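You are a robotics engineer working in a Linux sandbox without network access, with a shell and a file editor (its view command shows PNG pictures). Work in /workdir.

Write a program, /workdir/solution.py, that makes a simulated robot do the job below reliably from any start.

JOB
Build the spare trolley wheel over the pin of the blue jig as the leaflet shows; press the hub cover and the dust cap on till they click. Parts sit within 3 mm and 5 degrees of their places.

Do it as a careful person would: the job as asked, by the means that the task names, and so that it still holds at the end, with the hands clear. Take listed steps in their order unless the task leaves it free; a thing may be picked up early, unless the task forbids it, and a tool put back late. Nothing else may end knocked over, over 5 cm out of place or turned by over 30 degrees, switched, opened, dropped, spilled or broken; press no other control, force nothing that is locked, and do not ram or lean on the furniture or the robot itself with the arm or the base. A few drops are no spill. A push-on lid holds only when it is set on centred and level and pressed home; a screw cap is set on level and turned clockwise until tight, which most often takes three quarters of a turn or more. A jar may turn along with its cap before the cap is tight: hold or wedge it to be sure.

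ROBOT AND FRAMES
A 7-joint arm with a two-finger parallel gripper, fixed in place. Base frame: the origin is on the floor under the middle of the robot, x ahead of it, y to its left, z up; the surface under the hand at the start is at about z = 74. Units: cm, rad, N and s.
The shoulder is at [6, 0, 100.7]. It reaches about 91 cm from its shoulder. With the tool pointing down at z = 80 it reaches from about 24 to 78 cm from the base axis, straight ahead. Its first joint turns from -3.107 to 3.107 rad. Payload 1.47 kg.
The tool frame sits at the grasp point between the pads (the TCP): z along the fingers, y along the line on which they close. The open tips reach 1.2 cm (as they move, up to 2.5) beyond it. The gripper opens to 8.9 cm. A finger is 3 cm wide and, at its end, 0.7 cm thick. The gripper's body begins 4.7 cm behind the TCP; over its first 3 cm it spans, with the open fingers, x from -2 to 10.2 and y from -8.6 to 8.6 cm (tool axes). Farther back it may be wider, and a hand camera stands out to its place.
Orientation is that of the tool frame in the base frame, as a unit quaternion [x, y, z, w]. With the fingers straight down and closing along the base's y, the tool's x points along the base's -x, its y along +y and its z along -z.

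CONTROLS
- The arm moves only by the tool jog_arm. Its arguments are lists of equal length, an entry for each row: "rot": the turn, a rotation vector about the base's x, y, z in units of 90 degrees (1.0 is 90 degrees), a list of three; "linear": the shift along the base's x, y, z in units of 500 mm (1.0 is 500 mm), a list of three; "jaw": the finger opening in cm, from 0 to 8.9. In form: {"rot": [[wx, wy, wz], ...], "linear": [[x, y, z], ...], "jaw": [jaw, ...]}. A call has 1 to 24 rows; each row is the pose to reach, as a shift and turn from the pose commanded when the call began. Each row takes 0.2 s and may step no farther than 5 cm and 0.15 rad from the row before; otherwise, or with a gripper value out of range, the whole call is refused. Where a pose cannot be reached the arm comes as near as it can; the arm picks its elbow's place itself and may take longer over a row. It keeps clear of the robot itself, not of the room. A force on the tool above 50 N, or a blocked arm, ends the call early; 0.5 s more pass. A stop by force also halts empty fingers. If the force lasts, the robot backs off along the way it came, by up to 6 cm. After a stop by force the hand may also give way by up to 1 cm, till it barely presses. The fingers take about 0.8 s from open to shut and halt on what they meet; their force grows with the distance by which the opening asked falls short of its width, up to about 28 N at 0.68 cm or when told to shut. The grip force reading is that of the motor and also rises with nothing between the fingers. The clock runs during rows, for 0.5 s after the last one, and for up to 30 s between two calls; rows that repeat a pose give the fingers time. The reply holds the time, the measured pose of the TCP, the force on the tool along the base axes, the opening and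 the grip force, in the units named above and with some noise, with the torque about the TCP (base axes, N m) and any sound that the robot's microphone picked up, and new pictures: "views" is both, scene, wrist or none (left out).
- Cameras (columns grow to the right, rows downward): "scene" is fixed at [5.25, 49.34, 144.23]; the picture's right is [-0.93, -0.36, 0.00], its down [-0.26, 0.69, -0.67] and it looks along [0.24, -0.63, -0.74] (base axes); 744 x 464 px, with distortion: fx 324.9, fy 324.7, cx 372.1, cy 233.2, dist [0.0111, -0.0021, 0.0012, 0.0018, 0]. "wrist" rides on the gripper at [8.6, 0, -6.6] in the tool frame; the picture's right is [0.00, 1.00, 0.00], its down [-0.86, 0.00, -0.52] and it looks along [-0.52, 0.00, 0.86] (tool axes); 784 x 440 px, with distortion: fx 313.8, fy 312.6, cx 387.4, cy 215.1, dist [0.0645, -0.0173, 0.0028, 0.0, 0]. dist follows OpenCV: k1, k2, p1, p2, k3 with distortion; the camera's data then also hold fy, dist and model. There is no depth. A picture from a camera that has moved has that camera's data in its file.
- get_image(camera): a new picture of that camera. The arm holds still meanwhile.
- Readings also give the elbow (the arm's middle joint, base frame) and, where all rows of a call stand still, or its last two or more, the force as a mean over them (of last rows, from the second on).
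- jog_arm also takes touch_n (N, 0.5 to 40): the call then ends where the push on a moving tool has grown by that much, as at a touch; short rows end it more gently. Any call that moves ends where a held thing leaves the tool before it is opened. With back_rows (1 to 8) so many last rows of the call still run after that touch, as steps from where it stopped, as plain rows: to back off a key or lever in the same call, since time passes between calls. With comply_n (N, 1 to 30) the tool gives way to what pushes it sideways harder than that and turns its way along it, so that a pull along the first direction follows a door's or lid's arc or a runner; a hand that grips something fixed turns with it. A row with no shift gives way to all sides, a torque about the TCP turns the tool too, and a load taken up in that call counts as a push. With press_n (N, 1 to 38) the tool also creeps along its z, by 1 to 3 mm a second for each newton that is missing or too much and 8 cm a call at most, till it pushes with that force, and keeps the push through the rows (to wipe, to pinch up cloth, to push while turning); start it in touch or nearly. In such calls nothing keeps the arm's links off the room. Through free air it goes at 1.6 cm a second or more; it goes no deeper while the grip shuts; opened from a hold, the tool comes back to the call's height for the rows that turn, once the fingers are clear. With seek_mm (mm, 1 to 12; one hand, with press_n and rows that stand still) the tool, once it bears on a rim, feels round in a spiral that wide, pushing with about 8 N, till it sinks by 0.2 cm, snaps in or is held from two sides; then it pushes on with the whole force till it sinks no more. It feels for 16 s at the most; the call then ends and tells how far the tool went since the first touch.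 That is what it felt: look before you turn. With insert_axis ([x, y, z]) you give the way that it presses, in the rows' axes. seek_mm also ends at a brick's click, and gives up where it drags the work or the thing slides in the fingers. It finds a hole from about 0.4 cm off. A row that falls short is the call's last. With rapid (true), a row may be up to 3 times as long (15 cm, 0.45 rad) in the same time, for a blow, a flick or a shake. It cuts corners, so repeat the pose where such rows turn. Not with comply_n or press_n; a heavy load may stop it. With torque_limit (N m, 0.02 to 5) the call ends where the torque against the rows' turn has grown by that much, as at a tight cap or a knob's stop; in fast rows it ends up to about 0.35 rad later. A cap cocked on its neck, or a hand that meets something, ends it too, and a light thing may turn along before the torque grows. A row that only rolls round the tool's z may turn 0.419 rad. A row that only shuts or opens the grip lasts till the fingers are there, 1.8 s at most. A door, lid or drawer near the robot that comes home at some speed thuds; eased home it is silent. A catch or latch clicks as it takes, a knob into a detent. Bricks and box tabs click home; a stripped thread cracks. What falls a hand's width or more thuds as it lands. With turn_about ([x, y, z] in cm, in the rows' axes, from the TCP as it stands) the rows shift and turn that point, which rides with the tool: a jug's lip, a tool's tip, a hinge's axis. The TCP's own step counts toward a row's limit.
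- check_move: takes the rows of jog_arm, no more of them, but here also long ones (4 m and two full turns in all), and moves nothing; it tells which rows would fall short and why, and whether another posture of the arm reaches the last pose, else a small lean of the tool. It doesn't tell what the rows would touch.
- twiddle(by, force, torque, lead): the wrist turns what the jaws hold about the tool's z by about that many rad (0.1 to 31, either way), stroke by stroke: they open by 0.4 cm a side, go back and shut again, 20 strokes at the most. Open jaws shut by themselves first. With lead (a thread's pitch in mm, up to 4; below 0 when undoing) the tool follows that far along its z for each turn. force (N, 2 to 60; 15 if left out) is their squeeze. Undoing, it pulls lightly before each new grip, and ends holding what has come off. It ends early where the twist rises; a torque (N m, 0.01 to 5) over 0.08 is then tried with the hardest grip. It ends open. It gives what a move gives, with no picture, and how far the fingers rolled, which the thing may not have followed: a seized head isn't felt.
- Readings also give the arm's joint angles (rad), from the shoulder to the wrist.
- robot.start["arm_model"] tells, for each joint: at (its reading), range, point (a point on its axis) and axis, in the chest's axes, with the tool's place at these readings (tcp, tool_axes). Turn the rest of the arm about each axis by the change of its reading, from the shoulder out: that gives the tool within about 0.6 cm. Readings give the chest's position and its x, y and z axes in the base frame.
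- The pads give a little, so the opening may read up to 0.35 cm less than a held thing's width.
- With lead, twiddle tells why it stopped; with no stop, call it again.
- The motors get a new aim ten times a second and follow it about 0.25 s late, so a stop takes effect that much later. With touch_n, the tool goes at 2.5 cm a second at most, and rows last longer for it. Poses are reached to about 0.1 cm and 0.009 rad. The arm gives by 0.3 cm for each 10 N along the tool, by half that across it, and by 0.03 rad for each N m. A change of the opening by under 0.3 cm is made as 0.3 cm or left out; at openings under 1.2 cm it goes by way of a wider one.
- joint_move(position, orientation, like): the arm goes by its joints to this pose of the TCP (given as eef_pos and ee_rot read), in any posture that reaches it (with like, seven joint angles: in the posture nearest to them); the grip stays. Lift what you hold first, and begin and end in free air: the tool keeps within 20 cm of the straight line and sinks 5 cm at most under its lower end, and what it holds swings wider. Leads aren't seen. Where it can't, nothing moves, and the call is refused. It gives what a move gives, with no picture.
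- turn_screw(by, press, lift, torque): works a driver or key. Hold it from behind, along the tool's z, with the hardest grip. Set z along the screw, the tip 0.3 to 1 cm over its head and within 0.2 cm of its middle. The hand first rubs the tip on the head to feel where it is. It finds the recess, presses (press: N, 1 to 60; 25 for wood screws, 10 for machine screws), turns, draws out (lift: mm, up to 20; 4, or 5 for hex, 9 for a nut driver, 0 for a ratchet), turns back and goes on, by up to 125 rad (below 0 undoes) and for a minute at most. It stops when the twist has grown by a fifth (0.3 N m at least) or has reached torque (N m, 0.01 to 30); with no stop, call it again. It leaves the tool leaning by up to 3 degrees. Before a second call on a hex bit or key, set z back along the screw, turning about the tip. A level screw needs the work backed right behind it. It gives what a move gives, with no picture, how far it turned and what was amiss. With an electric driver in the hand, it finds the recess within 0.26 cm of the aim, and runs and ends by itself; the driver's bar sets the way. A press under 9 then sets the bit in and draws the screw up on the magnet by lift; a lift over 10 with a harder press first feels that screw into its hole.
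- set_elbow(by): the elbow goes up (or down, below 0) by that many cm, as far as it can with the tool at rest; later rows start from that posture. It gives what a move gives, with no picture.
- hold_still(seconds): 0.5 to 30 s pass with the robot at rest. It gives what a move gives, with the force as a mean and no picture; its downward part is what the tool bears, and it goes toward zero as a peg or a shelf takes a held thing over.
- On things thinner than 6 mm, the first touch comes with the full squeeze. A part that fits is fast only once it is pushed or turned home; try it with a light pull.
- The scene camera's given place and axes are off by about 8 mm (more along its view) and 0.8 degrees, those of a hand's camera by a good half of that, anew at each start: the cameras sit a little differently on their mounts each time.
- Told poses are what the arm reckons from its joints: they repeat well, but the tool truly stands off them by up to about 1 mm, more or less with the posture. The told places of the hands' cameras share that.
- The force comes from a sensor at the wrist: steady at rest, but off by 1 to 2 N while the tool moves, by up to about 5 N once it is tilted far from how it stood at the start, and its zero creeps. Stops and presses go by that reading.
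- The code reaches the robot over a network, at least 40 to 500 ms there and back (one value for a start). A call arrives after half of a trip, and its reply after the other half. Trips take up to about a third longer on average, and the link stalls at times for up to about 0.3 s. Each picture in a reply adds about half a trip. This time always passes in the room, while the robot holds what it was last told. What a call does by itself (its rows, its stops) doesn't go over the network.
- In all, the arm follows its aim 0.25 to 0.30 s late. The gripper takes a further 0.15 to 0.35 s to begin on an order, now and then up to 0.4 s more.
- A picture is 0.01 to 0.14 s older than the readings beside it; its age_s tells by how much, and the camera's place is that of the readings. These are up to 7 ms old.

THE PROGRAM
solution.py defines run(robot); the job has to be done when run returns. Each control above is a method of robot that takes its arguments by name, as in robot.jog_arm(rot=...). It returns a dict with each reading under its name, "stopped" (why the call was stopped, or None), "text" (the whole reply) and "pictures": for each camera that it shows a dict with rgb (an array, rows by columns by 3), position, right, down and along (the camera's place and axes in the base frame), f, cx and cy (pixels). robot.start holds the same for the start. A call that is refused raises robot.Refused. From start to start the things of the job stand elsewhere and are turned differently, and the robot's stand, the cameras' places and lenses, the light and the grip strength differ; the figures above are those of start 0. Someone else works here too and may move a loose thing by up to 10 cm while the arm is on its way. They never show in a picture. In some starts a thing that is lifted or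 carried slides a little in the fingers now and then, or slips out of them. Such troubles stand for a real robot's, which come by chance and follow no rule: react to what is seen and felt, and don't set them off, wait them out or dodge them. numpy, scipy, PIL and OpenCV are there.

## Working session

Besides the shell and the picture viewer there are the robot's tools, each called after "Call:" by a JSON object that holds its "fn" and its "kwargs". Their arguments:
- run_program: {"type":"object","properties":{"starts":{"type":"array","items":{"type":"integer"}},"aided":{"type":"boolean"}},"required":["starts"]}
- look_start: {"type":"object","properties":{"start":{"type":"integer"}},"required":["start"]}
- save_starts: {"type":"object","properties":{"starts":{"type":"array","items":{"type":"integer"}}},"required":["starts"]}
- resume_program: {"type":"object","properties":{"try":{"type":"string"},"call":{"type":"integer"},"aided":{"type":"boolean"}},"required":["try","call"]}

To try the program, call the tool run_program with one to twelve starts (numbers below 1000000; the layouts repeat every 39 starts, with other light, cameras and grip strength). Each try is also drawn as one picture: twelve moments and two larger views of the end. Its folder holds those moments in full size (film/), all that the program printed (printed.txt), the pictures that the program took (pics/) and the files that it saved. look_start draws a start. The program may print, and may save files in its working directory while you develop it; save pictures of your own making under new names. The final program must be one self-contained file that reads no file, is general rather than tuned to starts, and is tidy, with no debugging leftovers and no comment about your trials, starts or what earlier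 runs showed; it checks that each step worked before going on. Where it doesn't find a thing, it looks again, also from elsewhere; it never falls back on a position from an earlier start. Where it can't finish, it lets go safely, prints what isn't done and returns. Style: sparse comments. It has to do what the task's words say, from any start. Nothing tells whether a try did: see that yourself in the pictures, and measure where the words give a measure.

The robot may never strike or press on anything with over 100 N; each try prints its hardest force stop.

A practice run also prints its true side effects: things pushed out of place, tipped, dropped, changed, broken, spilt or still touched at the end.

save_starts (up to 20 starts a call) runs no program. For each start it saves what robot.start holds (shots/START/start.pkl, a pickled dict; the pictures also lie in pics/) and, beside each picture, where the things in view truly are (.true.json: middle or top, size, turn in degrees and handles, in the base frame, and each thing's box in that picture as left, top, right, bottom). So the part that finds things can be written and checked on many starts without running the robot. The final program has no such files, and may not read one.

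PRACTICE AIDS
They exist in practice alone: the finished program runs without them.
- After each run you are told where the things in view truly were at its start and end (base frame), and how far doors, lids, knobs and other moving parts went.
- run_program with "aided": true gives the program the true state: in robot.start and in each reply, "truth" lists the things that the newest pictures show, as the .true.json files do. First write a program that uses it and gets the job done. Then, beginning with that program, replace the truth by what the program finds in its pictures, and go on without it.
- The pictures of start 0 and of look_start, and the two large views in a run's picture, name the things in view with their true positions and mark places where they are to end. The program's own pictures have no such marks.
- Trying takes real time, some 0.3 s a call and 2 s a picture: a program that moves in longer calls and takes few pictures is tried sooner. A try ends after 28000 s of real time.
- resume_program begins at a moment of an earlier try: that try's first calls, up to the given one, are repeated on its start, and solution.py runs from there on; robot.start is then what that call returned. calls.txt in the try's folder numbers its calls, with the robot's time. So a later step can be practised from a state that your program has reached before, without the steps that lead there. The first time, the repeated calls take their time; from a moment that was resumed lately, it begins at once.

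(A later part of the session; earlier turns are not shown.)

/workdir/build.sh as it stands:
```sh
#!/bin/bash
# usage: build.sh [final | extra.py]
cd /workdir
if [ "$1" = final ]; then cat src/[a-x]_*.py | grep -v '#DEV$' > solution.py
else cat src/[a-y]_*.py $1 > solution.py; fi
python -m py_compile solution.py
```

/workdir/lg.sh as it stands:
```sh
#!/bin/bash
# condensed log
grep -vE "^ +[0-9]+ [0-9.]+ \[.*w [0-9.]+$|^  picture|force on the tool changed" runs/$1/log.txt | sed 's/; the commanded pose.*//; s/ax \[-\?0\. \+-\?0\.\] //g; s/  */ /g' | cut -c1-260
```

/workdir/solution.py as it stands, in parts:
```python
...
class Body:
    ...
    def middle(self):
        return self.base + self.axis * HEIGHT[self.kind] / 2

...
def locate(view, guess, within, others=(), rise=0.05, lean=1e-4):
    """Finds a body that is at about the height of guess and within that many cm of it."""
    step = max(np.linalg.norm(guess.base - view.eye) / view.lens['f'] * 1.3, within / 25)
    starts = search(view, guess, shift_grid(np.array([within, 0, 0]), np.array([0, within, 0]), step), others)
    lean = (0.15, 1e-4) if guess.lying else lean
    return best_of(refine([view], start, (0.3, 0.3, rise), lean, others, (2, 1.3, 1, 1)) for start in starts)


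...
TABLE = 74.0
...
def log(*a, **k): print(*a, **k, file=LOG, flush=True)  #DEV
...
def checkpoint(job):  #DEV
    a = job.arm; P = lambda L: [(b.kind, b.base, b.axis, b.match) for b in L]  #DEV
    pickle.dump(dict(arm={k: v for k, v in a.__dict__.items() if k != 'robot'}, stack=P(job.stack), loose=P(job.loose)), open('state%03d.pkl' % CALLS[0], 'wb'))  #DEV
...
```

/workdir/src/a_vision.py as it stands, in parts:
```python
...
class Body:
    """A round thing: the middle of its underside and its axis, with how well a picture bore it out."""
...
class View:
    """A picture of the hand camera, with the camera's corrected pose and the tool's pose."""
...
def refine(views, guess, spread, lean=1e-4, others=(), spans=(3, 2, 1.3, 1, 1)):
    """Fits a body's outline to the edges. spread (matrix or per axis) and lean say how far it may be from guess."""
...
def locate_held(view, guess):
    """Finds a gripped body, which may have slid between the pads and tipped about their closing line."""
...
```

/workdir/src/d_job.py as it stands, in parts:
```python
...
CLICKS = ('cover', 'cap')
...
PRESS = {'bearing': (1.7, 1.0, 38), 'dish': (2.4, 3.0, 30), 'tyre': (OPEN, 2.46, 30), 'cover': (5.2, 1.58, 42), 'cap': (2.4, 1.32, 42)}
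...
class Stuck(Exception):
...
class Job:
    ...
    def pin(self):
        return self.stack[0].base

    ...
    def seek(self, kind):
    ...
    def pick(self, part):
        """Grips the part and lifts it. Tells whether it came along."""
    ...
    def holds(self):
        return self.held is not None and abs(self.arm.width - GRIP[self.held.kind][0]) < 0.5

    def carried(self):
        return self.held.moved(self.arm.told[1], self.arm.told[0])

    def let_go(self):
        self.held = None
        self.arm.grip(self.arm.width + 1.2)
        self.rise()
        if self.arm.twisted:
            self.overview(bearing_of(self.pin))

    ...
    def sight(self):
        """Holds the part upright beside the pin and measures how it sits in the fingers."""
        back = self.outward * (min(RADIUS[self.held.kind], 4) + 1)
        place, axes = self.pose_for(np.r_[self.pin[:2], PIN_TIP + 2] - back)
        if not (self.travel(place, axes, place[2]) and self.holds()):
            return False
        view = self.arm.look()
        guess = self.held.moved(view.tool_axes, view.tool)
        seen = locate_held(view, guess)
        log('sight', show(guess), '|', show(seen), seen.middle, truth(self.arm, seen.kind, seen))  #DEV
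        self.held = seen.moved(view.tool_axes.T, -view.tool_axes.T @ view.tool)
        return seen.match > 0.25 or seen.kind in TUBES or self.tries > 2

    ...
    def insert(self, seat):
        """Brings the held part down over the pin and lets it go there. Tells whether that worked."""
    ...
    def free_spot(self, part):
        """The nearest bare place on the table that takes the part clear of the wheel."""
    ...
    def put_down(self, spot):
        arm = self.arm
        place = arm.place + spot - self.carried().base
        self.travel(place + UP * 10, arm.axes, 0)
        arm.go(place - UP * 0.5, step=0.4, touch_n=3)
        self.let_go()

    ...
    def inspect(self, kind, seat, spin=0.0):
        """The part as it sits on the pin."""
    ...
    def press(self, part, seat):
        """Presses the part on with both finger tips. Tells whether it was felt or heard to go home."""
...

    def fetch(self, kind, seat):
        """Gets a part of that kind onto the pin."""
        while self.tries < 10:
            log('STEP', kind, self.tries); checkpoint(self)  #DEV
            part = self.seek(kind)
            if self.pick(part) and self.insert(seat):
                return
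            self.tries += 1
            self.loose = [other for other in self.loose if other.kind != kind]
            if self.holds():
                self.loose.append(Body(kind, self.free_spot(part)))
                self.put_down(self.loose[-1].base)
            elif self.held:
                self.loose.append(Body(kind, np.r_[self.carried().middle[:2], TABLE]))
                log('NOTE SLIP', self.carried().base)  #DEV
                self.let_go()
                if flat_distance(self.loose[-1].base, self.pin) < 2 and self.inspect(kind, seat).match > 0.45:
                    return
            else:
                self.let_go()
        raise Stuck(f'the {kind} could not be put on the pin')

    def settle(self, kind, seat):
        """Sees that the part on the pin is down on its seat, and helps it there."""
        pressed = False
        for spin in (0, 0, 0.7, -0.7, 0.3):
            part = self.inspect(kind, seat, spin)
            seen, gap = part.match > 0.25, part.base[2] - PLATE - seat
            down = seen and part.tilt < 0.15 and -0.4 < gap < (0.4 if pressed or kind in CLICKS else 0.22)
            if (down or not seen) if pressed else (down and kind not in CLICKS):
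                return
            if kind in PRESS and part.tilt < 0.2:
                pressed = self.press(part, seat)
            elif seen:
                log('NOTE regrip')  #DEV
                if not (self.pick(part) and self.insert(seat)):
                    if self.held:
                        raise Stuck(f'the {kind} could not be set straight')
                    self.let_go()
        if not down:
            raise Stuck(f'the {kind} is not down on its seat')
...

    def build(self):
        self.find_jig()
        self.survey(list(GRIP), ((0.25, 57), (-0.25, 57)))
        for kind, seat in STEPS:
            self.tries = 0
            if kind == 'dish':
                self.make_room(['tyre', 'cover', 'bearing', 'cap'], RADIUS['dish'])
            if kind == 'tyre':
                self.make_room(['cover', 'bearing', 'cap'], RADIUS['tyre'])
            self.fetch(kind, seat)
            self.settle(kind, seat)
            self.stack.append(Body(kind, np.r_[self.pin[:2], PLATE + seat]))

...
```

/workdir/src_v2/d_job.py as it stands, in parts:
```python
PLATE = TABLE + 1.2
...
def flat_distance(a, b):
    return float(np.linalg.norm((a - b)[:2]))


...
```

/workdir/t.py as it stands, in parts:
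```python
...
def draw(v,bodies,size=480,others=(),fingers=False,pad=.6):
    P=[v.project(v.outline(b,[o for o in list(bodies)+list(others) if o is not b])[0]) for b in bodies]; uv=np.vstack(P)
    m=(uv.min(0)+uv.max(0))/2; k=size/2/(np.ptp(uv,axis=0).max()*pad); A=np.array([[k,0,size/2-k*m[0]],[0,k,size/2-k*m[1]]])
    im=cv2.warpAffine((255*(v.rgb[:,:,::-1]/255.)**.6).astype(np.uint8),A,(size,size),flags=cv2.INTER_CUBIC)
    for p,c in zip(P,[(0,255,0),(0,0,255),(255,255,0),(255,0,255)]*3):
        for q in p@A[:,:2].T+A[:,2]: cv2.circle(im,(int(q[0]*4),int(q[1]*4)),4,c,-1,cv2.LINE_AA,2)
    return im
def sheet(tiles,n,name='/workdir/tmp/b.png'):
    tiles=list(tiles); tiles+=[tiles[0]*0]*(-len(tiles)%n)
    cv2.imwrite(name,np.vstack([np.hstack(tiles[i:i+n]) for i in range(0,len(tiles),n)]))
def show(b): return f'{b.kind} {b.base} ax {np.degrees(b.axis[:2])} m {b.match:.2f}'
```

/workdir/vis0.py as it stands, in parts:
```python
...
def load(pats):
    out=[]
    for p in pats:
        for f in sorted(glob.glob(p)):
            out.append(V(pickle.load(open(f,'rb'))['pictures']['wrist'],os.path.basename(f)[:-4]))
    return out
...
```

```bash
cd /workdir && for s in 147 156 155; do echo == $s; ./lg.sh 024_start$s | grep -E "fallen|hover|STEP|sight|lowered|worked|inspect|NOTE|stopped|leant|close" | cut -c1-230 | head -42; done
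```

```text
== 147
STEP sleeve 0
close 0.4 sleeve [75.9 2.28 75.19] m 0.64
hover sleeve [75.9 2.26 75.19] m 0.39 lean 0.15 ('TRUE', ([75.9, 2.1, 77.7], 0, -91.0))
NOTE SLIP [76.02 2.96 82.56]
STEP sleeve 1
close 0.35 sleeve [67.57 19.02 74.59] ax [45.8 34.4] m 0.76
fallen sleeve [67.76 18.81 74.55] ax [46.4 33.6] m 0.66 [69.82 20.3 74.62] 88 ('TRUE', ([69.7, 20.4, 74.6], 90, -53.0))
hover sleeve [67.32 18.8 74.54] ax [45.9 34.3] m 0.47 lean -0.45 ('TRUE', ([69.7, 20.4, 74.6], 90, -53.0))
STEP sleeve 2
close 0.38 sleeve [67.56 19.1 74.59] ax [46. 34.2] m 0.55
fallen sleeve [67.56 19.1 74.56] ax [45.9 34.3] m 0.61 [69.59 20.62 74.58] 89 ('TRUE', ([69.7, 20.4, 74.6], 90, -53.0))
hover sleeve [67.48 18.86 74.56] ax [45.9 34.3] m 0.53 lean -0.45 ('TRUE', ([69.7, 20.4, 74.6], 90, -53.0))
STEP sleeve 4
close 0.45 sleeve [68. 18.9 74.6] ax [45.7 34.6] m 0.51
fallen sleeve [67.55 19.03 74.53] ax [46.2 33.9] m 0.67 [69.6 20.53 74.61] 88 ('TRUE', ([69.7, 20.4, 74.6], 90, -53.0))
hover sleeve [67.33 18.77 74.52] ax [45.7 34.5] m 0.53 lean -0.45 ('TRUE', ([69.7, 20.4, 74.6], 90, -53.0))
STEP sleeve 6
close 0.36 sleeve [67.56 19.1 74.59] ax [46.2 33.9] m 0.68
fallen sleeve [67.55 19.06 74.53] ax [45.8 34.4] m 0.66 [69.58 20.58 74.57] 89 ('TRUE', ([69.7, 20.4, 74.6], 90, -53.0))
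hover sleeve [67.46 18.92 74.51] ax [45.8 34.4] m 0.58 lean -0.45 ('TRUE', ([69.7, 20.4, 74.6], 90, -53.0))
STEP sleeve 8
close 0.36 sleeve [67.49 19.17 74.6 ] ax [46.8 33.1] m 0.48
fallen sleeve [67.56 19.13 74.6 ] ax [45.7 34.6] m 0.54 [69.59 20.66 74.62] 90 ('TRUE', ([69.7, 20.4, 74.6], 90, -53.0))
hover sleeve [67.45 18.83 74.6 ] ax [45.9 34.3] m 0.52 lean -0.45 ('TRUE', ([69.7, 20.4, 74.6], 90, -53.0))
== 156
STEP sleeve 0
close 0.36 sleeve [76.44 20.32 75.2 ] m 0.65
hover sleeve [76.41 20.32 75.2 ] m 0.71 lean 0.25 ('TRUE', ([76.4, 20.3, 77.7], 0, -87.0))
NOTE SLIP [75.76 20.69 84.46]
STEP sleeve 1
close 0.39 sleeve [75.57 22.15 74.6 ] ax [ 4.1 57.1] m 0.80
fallen sleeve [75.91 22.21 75.89] ax [ 0.3 55.5] m 0.71 [75.92 24.67 75.27] 104 ('TRUE', ([75.8, 24.6, 75.3], 106, 135.0))
hover sleeve [75.94 22.11 75.88] ax [-0.5 55.5] m 0.49 lean -0.45 ('TRUE', ([75.8, 24.6, 75.3], 106, 135.0))
sight sleeve [59.1 20.52 83.11] ax [0. 0.1] m 0.00 | sleeve [59.57 19.99 83.14] ax [-6.4 7.7] m 0.44 [59.28 20.33 85.64] ('TRUE', ([59.0, 20.5, 85.5], 178, 148.0))
lowered to 3.48
worked to -0.01
inspect sleeve [60.49 21.04 75.32] ax [0.9 0.5] m 0.12 level 0.12 ('TRUE', ([61.5, 21.5, 75.8], 90, -132.0))
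inspect sleeve [60.57 21.06 81.12] ax [-0.5 0. ] m 0.12 level 5.92 ('TRUE', ([61.5, 21.5, 75.8], 90, -132.0))
inspect sleeve [60.54 21.01 75.3 ] ax [0. 1.] m 0.14 level 0.1 ('TRUE', ([61.5, 21.5, 75.8], 90, -132.0))
inspect sleeve [60.52 21.25 75.31] ax [ 0.8 -2.6] m 0.20 level 0.11 ('TRUE', ([61.5, 21.5, 75.8], 90, -132.0))
inspect sleeve [60.39 21.11 75.43] ax [ 2.7 -0.3] m 0.14 level 0.23 ('TRUE', ([61.5, 21.5, 75.8], 90, -132.0))
== 155
STEP sleeve 0
close 0.38 sleeve [74.43 17.12 75.2 ] m 0.81
hover sleeve [74.46 17.15 75.19] m 0.71 lean 0.15 ('TRUE', ([74.5, 17.1, 77.7], 0, -125.0))
NOTE SLIP [73.23 17.22 81.81]
STEP sleeve 1
close 0.35 sleeve [64.31 20.37 74.6 ] ax [47.1 32.6] m 0.76
fallen sleeve [64.33 20.37 74.62] ax [47.3 32.3] m 0.68 [66.43 21.8 74.65] 89 ('TRUE', ([66.4, 21.8, 74.6], 90, 125.0))
hover sleeve [64.33 20.39 74.61] ax [47.3 32.4] m 0.65 lean -0.15 ('TRUE', ([66.4, 21.8, 74.6], 90, 125.0))
sight sleeve [58.98 20.45 82.98] ax [-0.2 0. ] m 0.00 | sleeve [59.01 20.46 83.04] ax [-0.7 -0.4] m 0.73 [58.98 20.44 85.58] ('TRUE', ([59.0, 20.4, 85.5], 179, 131.0))
lowered to 0.12
worked to 0.11
inspect sleeve [60.45 21. 75.26] ax [ 0.5 -0.3] m 0.77 level 0.06 ('TRUE', ([60.5, 21.0, 77.7], 180, 131.0))
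STEP bearing 0
close 0.63 bearing [65.2 10.63 74. ] m 0.69
close 0.54 bearing [67.52 -7.53 74. ] m 0.74
hover bearing [65.18 10.65 73.99] m 0.80 lean 0.00 ('TRUE', ([65.2, 10.6, 74.5], 0, 72.0))
sight bearing [57.99 20.1 82.99] ax [-0. 0.1] m 0.00 | bearing [58. 20.07 82.94] ax [ 0.1 -0.1] m 0.86 [58. 20.07 83.44] ('TRUE', ([58.0, 20.1, 83.5], 0, 82.0))
lowered to -0.04
inspect bearing [60.46 21.04 75.23] ax [-0.5 0.5] m 0.74 level 0.03 ('TRUE', ([60.5, 21.0, 75.7], 0, 83.0))
STEP spacer 0
close 0.44 spacer [60.72 -0.87 74. ] ax [ 0. -0.] m 0.50
close 0.31 spacer [ 47.92 -10.06 74. ] m 0.39
hover spacer [60.7 -0.87 73.99] ax [ 0. -0.] m 0.59 lean 0.00 ('TRUE', ([60.7, -0.8, 75.3], 0, 146.0))
NOTE SLIP [60.14 0.08 82.85]
STEP spacer 1
close 0.26 spacer [46.91 -8.82 74. ] m 0.25
close 0.2 spacer [ 53.8 -11.8 74. ] ax [ 0. -0.] m 0.23
close 0.29 spacer [52.13 -4.07 74. ] m 0.18
close 0.26 spacer [34.25 -9.94 74. ] ax [ 0. -0.] m 0.39
close 0.38 spacer [51.51 -4.56 74.9 ] ax [44.4 36.2] m 0.63
close 0.26 spacer [ 33.49 -12.03 74.89] ax [-4.2 57.1] m 0.48
fallen spacer [51.54 -4.57 74.96] ax [43.1 37.6] m 0.63 [52.5 -3.73 74.89] 93 ('TRUE', ([52.5, -3.7, 74.9], 90, 131.0))
STEP spacer 3
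close 0.23 spacer [53.01 -3.6 74. ] m 0.19
close 0.23 spacer [ 47.09 -10.79 74. ] m 0.33
close 0.2 spacer [ 34.46 -11.3 74. ] m 0.35
close 0.3 spacer [ 33.31 -11.63 74.89] ax [-3.3 57.2] m 0.59
fallen spacer [ 33.31 -11.62 74.87] ax [-3.9 57.2] m 0.60 [ 33.23 -10.34 74.87] 90 ('TRUE', ([52.5, -3.7, 74.9], 90, 131.0))
hover spacer [ 33.45 -12.07 74.88] ax [-4. 57.2] m 0.23 lean -0.45 ('TRUE', ([52.5, -3.7, 74.9], 90, 131.0))
STEP spacer 6
close 0.32 spacer [83.28 12.07 74. ] m 0.22
close 0.31 spacer [52.09 -3.82 74. ] m 0.19
```

```bash
cd /workdir && grep -A6 "fallen spacer \[51.54" runs/024_start155/log.txt | cut -c1-330; grep -B3 "^sight" runs/024_start156/log.txt | cut -c1-200; cat > e18.py <<'E'
exec(open('t.py').read())
def V(f):
    d=pickle.load(open(f,'rb')); return View(d['pictures']['wrist'],d['mount'],d['cal'],d['state']['width']),d
v,d=V('runs/024_start156/v016.pkl')
g=Body('sleeve',[59.1,20.52,83.11]); s=locate_held(v,g)
print(show(s), show(refine([v],g,(.05,.05,.15),.04,(),(2,1.3,1,1))))
sheet([draw(v,[g],480,pad=.9),draw(v,[s],480,pad=.9)],2)
E
python e18.py
```

```text
fallen spacer [51.54 -4.57 74.96] ax [43.1 37.6] m 0.63 [52.5  -3.73 74.89] 93 ('TRUE', ([52.5, -3.7, 74.9], 90, 131.0))
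    114 212.5 [52.53 -4.21 87.04] F [ 0.4 -0.3  0.3] w 3.35 out of reach, approached as far as the arm can: row 21 (row 21: joint 7 at its end (1 is at the shoulder); short by 0.4 cm and 0.122 rad)
    115 213.7 [52.52 -4.19 87.04] F [ 0.48 -0.33  0.19] w 4.56
    116 214.6 [52.52 -4.19 87.04] F [ 0.5 -0.3  0.1] w 4.56 out of reach, approached as far as the arm can: row 1 (row 1: joint 7 at its end (1 is at the shoulder); short by 1.3 cm and 0.122 rad)
    117 219.2 [ 59.18  20.49 105.04] F [ 0.6 -0.3  0.3] w 4.56
  picture 29
STEP spacer 3
--
fallen spacer [51.54 -4.56 74.98] ax [43.2 37.5] m 0.64 [52.51 -3.72 74.91] 93 ('TRUE', ([52.5, -3.7, 74.9], 90, 131.0))
    162 398.7 [52.96 -3.31 87.04] F [ 1.1 -0.3  0.6] w 3.35
    163 401.6 [52.99 -3.27 81.41] F [ 1.  -0.4  0.2] w 3.35
  picture 48
hover spacer [51.45 -4.64 74.99] ax [43.5 37.1] m 0.51 lean -0.45 ('TRUE', ([52.5, -3.7, 74.9], 90, 131.0))
    165 402.8 [52.96 -3.4  81.42] F [ 0.8 -0.5  0.1] w 3.35
    166 405.5 [52.93 -3.44 78.45] F [ 0.8 -0.3  1.2] w 3.39 stopped in row 10: the force on the tool changed by as much as was asked; the commanded pose now lies on the row's line, as far along as the tool got
    49 76.1 [60.5  21.05 93.96] F [ 0.4  0.7 -0.5] w 1.15
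    50 79.5 [57.45 22.31 88.09] F [-0.3  1.3  0.2] w 1.15
  picture 16
sight sleeve [59.1  20.52 83.11] ax [0.  0.1] m 0.00 | sleeve [59.57 19.99 83.14] ax [-6.4  7.7] m 0.44 [59.28 20.33 85.64] ('TRUE', ([59.0, 20.5, 85.5], 178, 148.0))
sleeve [59.568 19.982 83.137] ax [-6.437  7.785] m 0.44 sleeve [59.086 20.485 83.095] ax [-0.184  0.605] m 0.33
```

View /workdir/tmp/b.png

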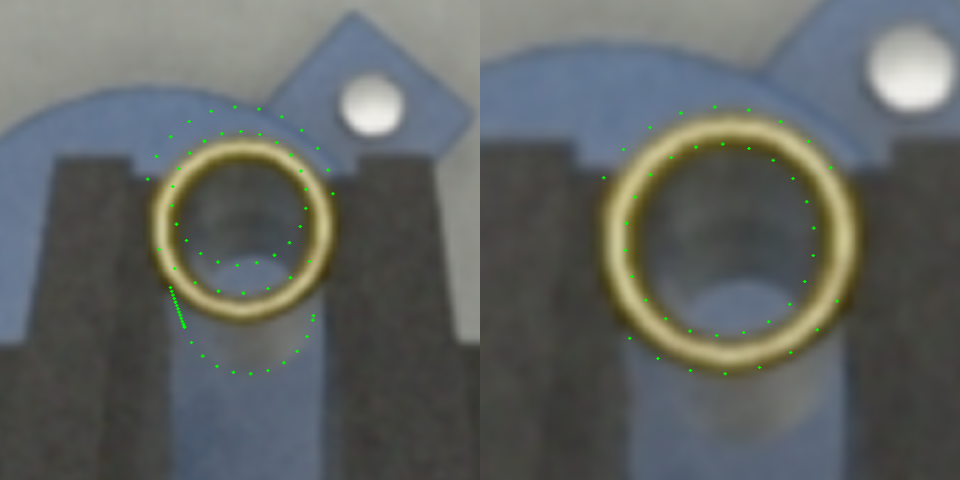

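```bash
cd /workdir && python - <<'E'
p='src/d_job.py'; s=open(p).read()
s=s.replace("        seen = locate_held(view, guess)\n","        seen = locate(view, guess, 0.4, lean=0.02) if self.spin else locate_held(view, guess)\n")
a=s.index("    def fetch(self"); b=s.index("    def build(self")
s=s[:a]+'''    def fetch(self, kind, seat):
        """Brings a part of that kind onto the pin. Tells whether it seems to be there."""
        log('STEP', kind, self.tries); checkpoint(self)  #DEV
        part = self.seek(kind)
        if self.pick(part) and self.insert(seat):
            return True
        self.loose = [other for other in self.loose if other.kind != kind]
        if self.holds():
            self.loose.append(Body(kind, self.free_spot(part)))
            self.put_down(self.loose[-1].base)
        elif self.held:
            self.loose.append(Body(kind, np.r_[self.carried().middle[:2], TABLE]))
            log('NOTE SLIP', self.carried().base)  #DEV
            self.let_go()
            return flat_distance(self.loose[-1].base, self.pin) < 2 and self.inspect(kind, seat).match > 0.45
        else:
            self.let_go()
        return False

    def settle(self, kind, seat):
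        """Sees that the part is down on its seat, and helps it there. Tells whether it is on the pin at all."""
        pressed = False
        for spin in (0, 0, 0.7, -0.7, 0.3):
            part = self.inspect(kind, seat, spin)
            seen, gap = part.match > 0.25, part.base[2] - PLATE - seat
            down = seen and part.tilt < 0.15 and -0.4 < gap < (0.4 if pressed or kind in CLICKS else 0.22)
            if (down or not seen) if pressed else (down and kind not in CLICKS):
                return True
            if kind in PRESS and part.tilt < 0.2:
                pressed = self.press(part, seat)
            elif seen:
                log('NOTE regrip')  #DEV
                if not (self.pick(part) and self.insert(seat)):
                    if self.holds():
                        raise Stuck(f'the {kind} could not be set straight')
                    self.let_go()
        if down:
            self.undone.append(f'the {kind} was not heard to click')
        elif seen:
            raise Stuck(f'the {kind} is not down on its seat')
        return seen

'''+s[b:]
s=s.replace("""            self.fetch(kind, seat)
            self.settle(kind, seat)
""","""            while not (self.fetch(kind, seat) and self.settle(kind, seat)):
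                self.tries += 1
                if self.tries > 9:
                    raise Stuck(f'the {kind} could not be put on the pin')
""")
open(p,'w').write(s)
E
./build.sh; cp solution.py sol_v4.py; python - <<'E'
used=[0,39,41,45,46,50,58,59,62,65,67,74,76,79,81,85,94,95,96,97,98,103,104,107,112,117,119,121,122,123]+list(range(130,157))
print(sorted(set(range(39))-set(u%39 for u in used if u<140)))
E
```

```text
[8, 9, 10, 12, 24, 27, 30, 31, 32, 33, 36, 38]
```

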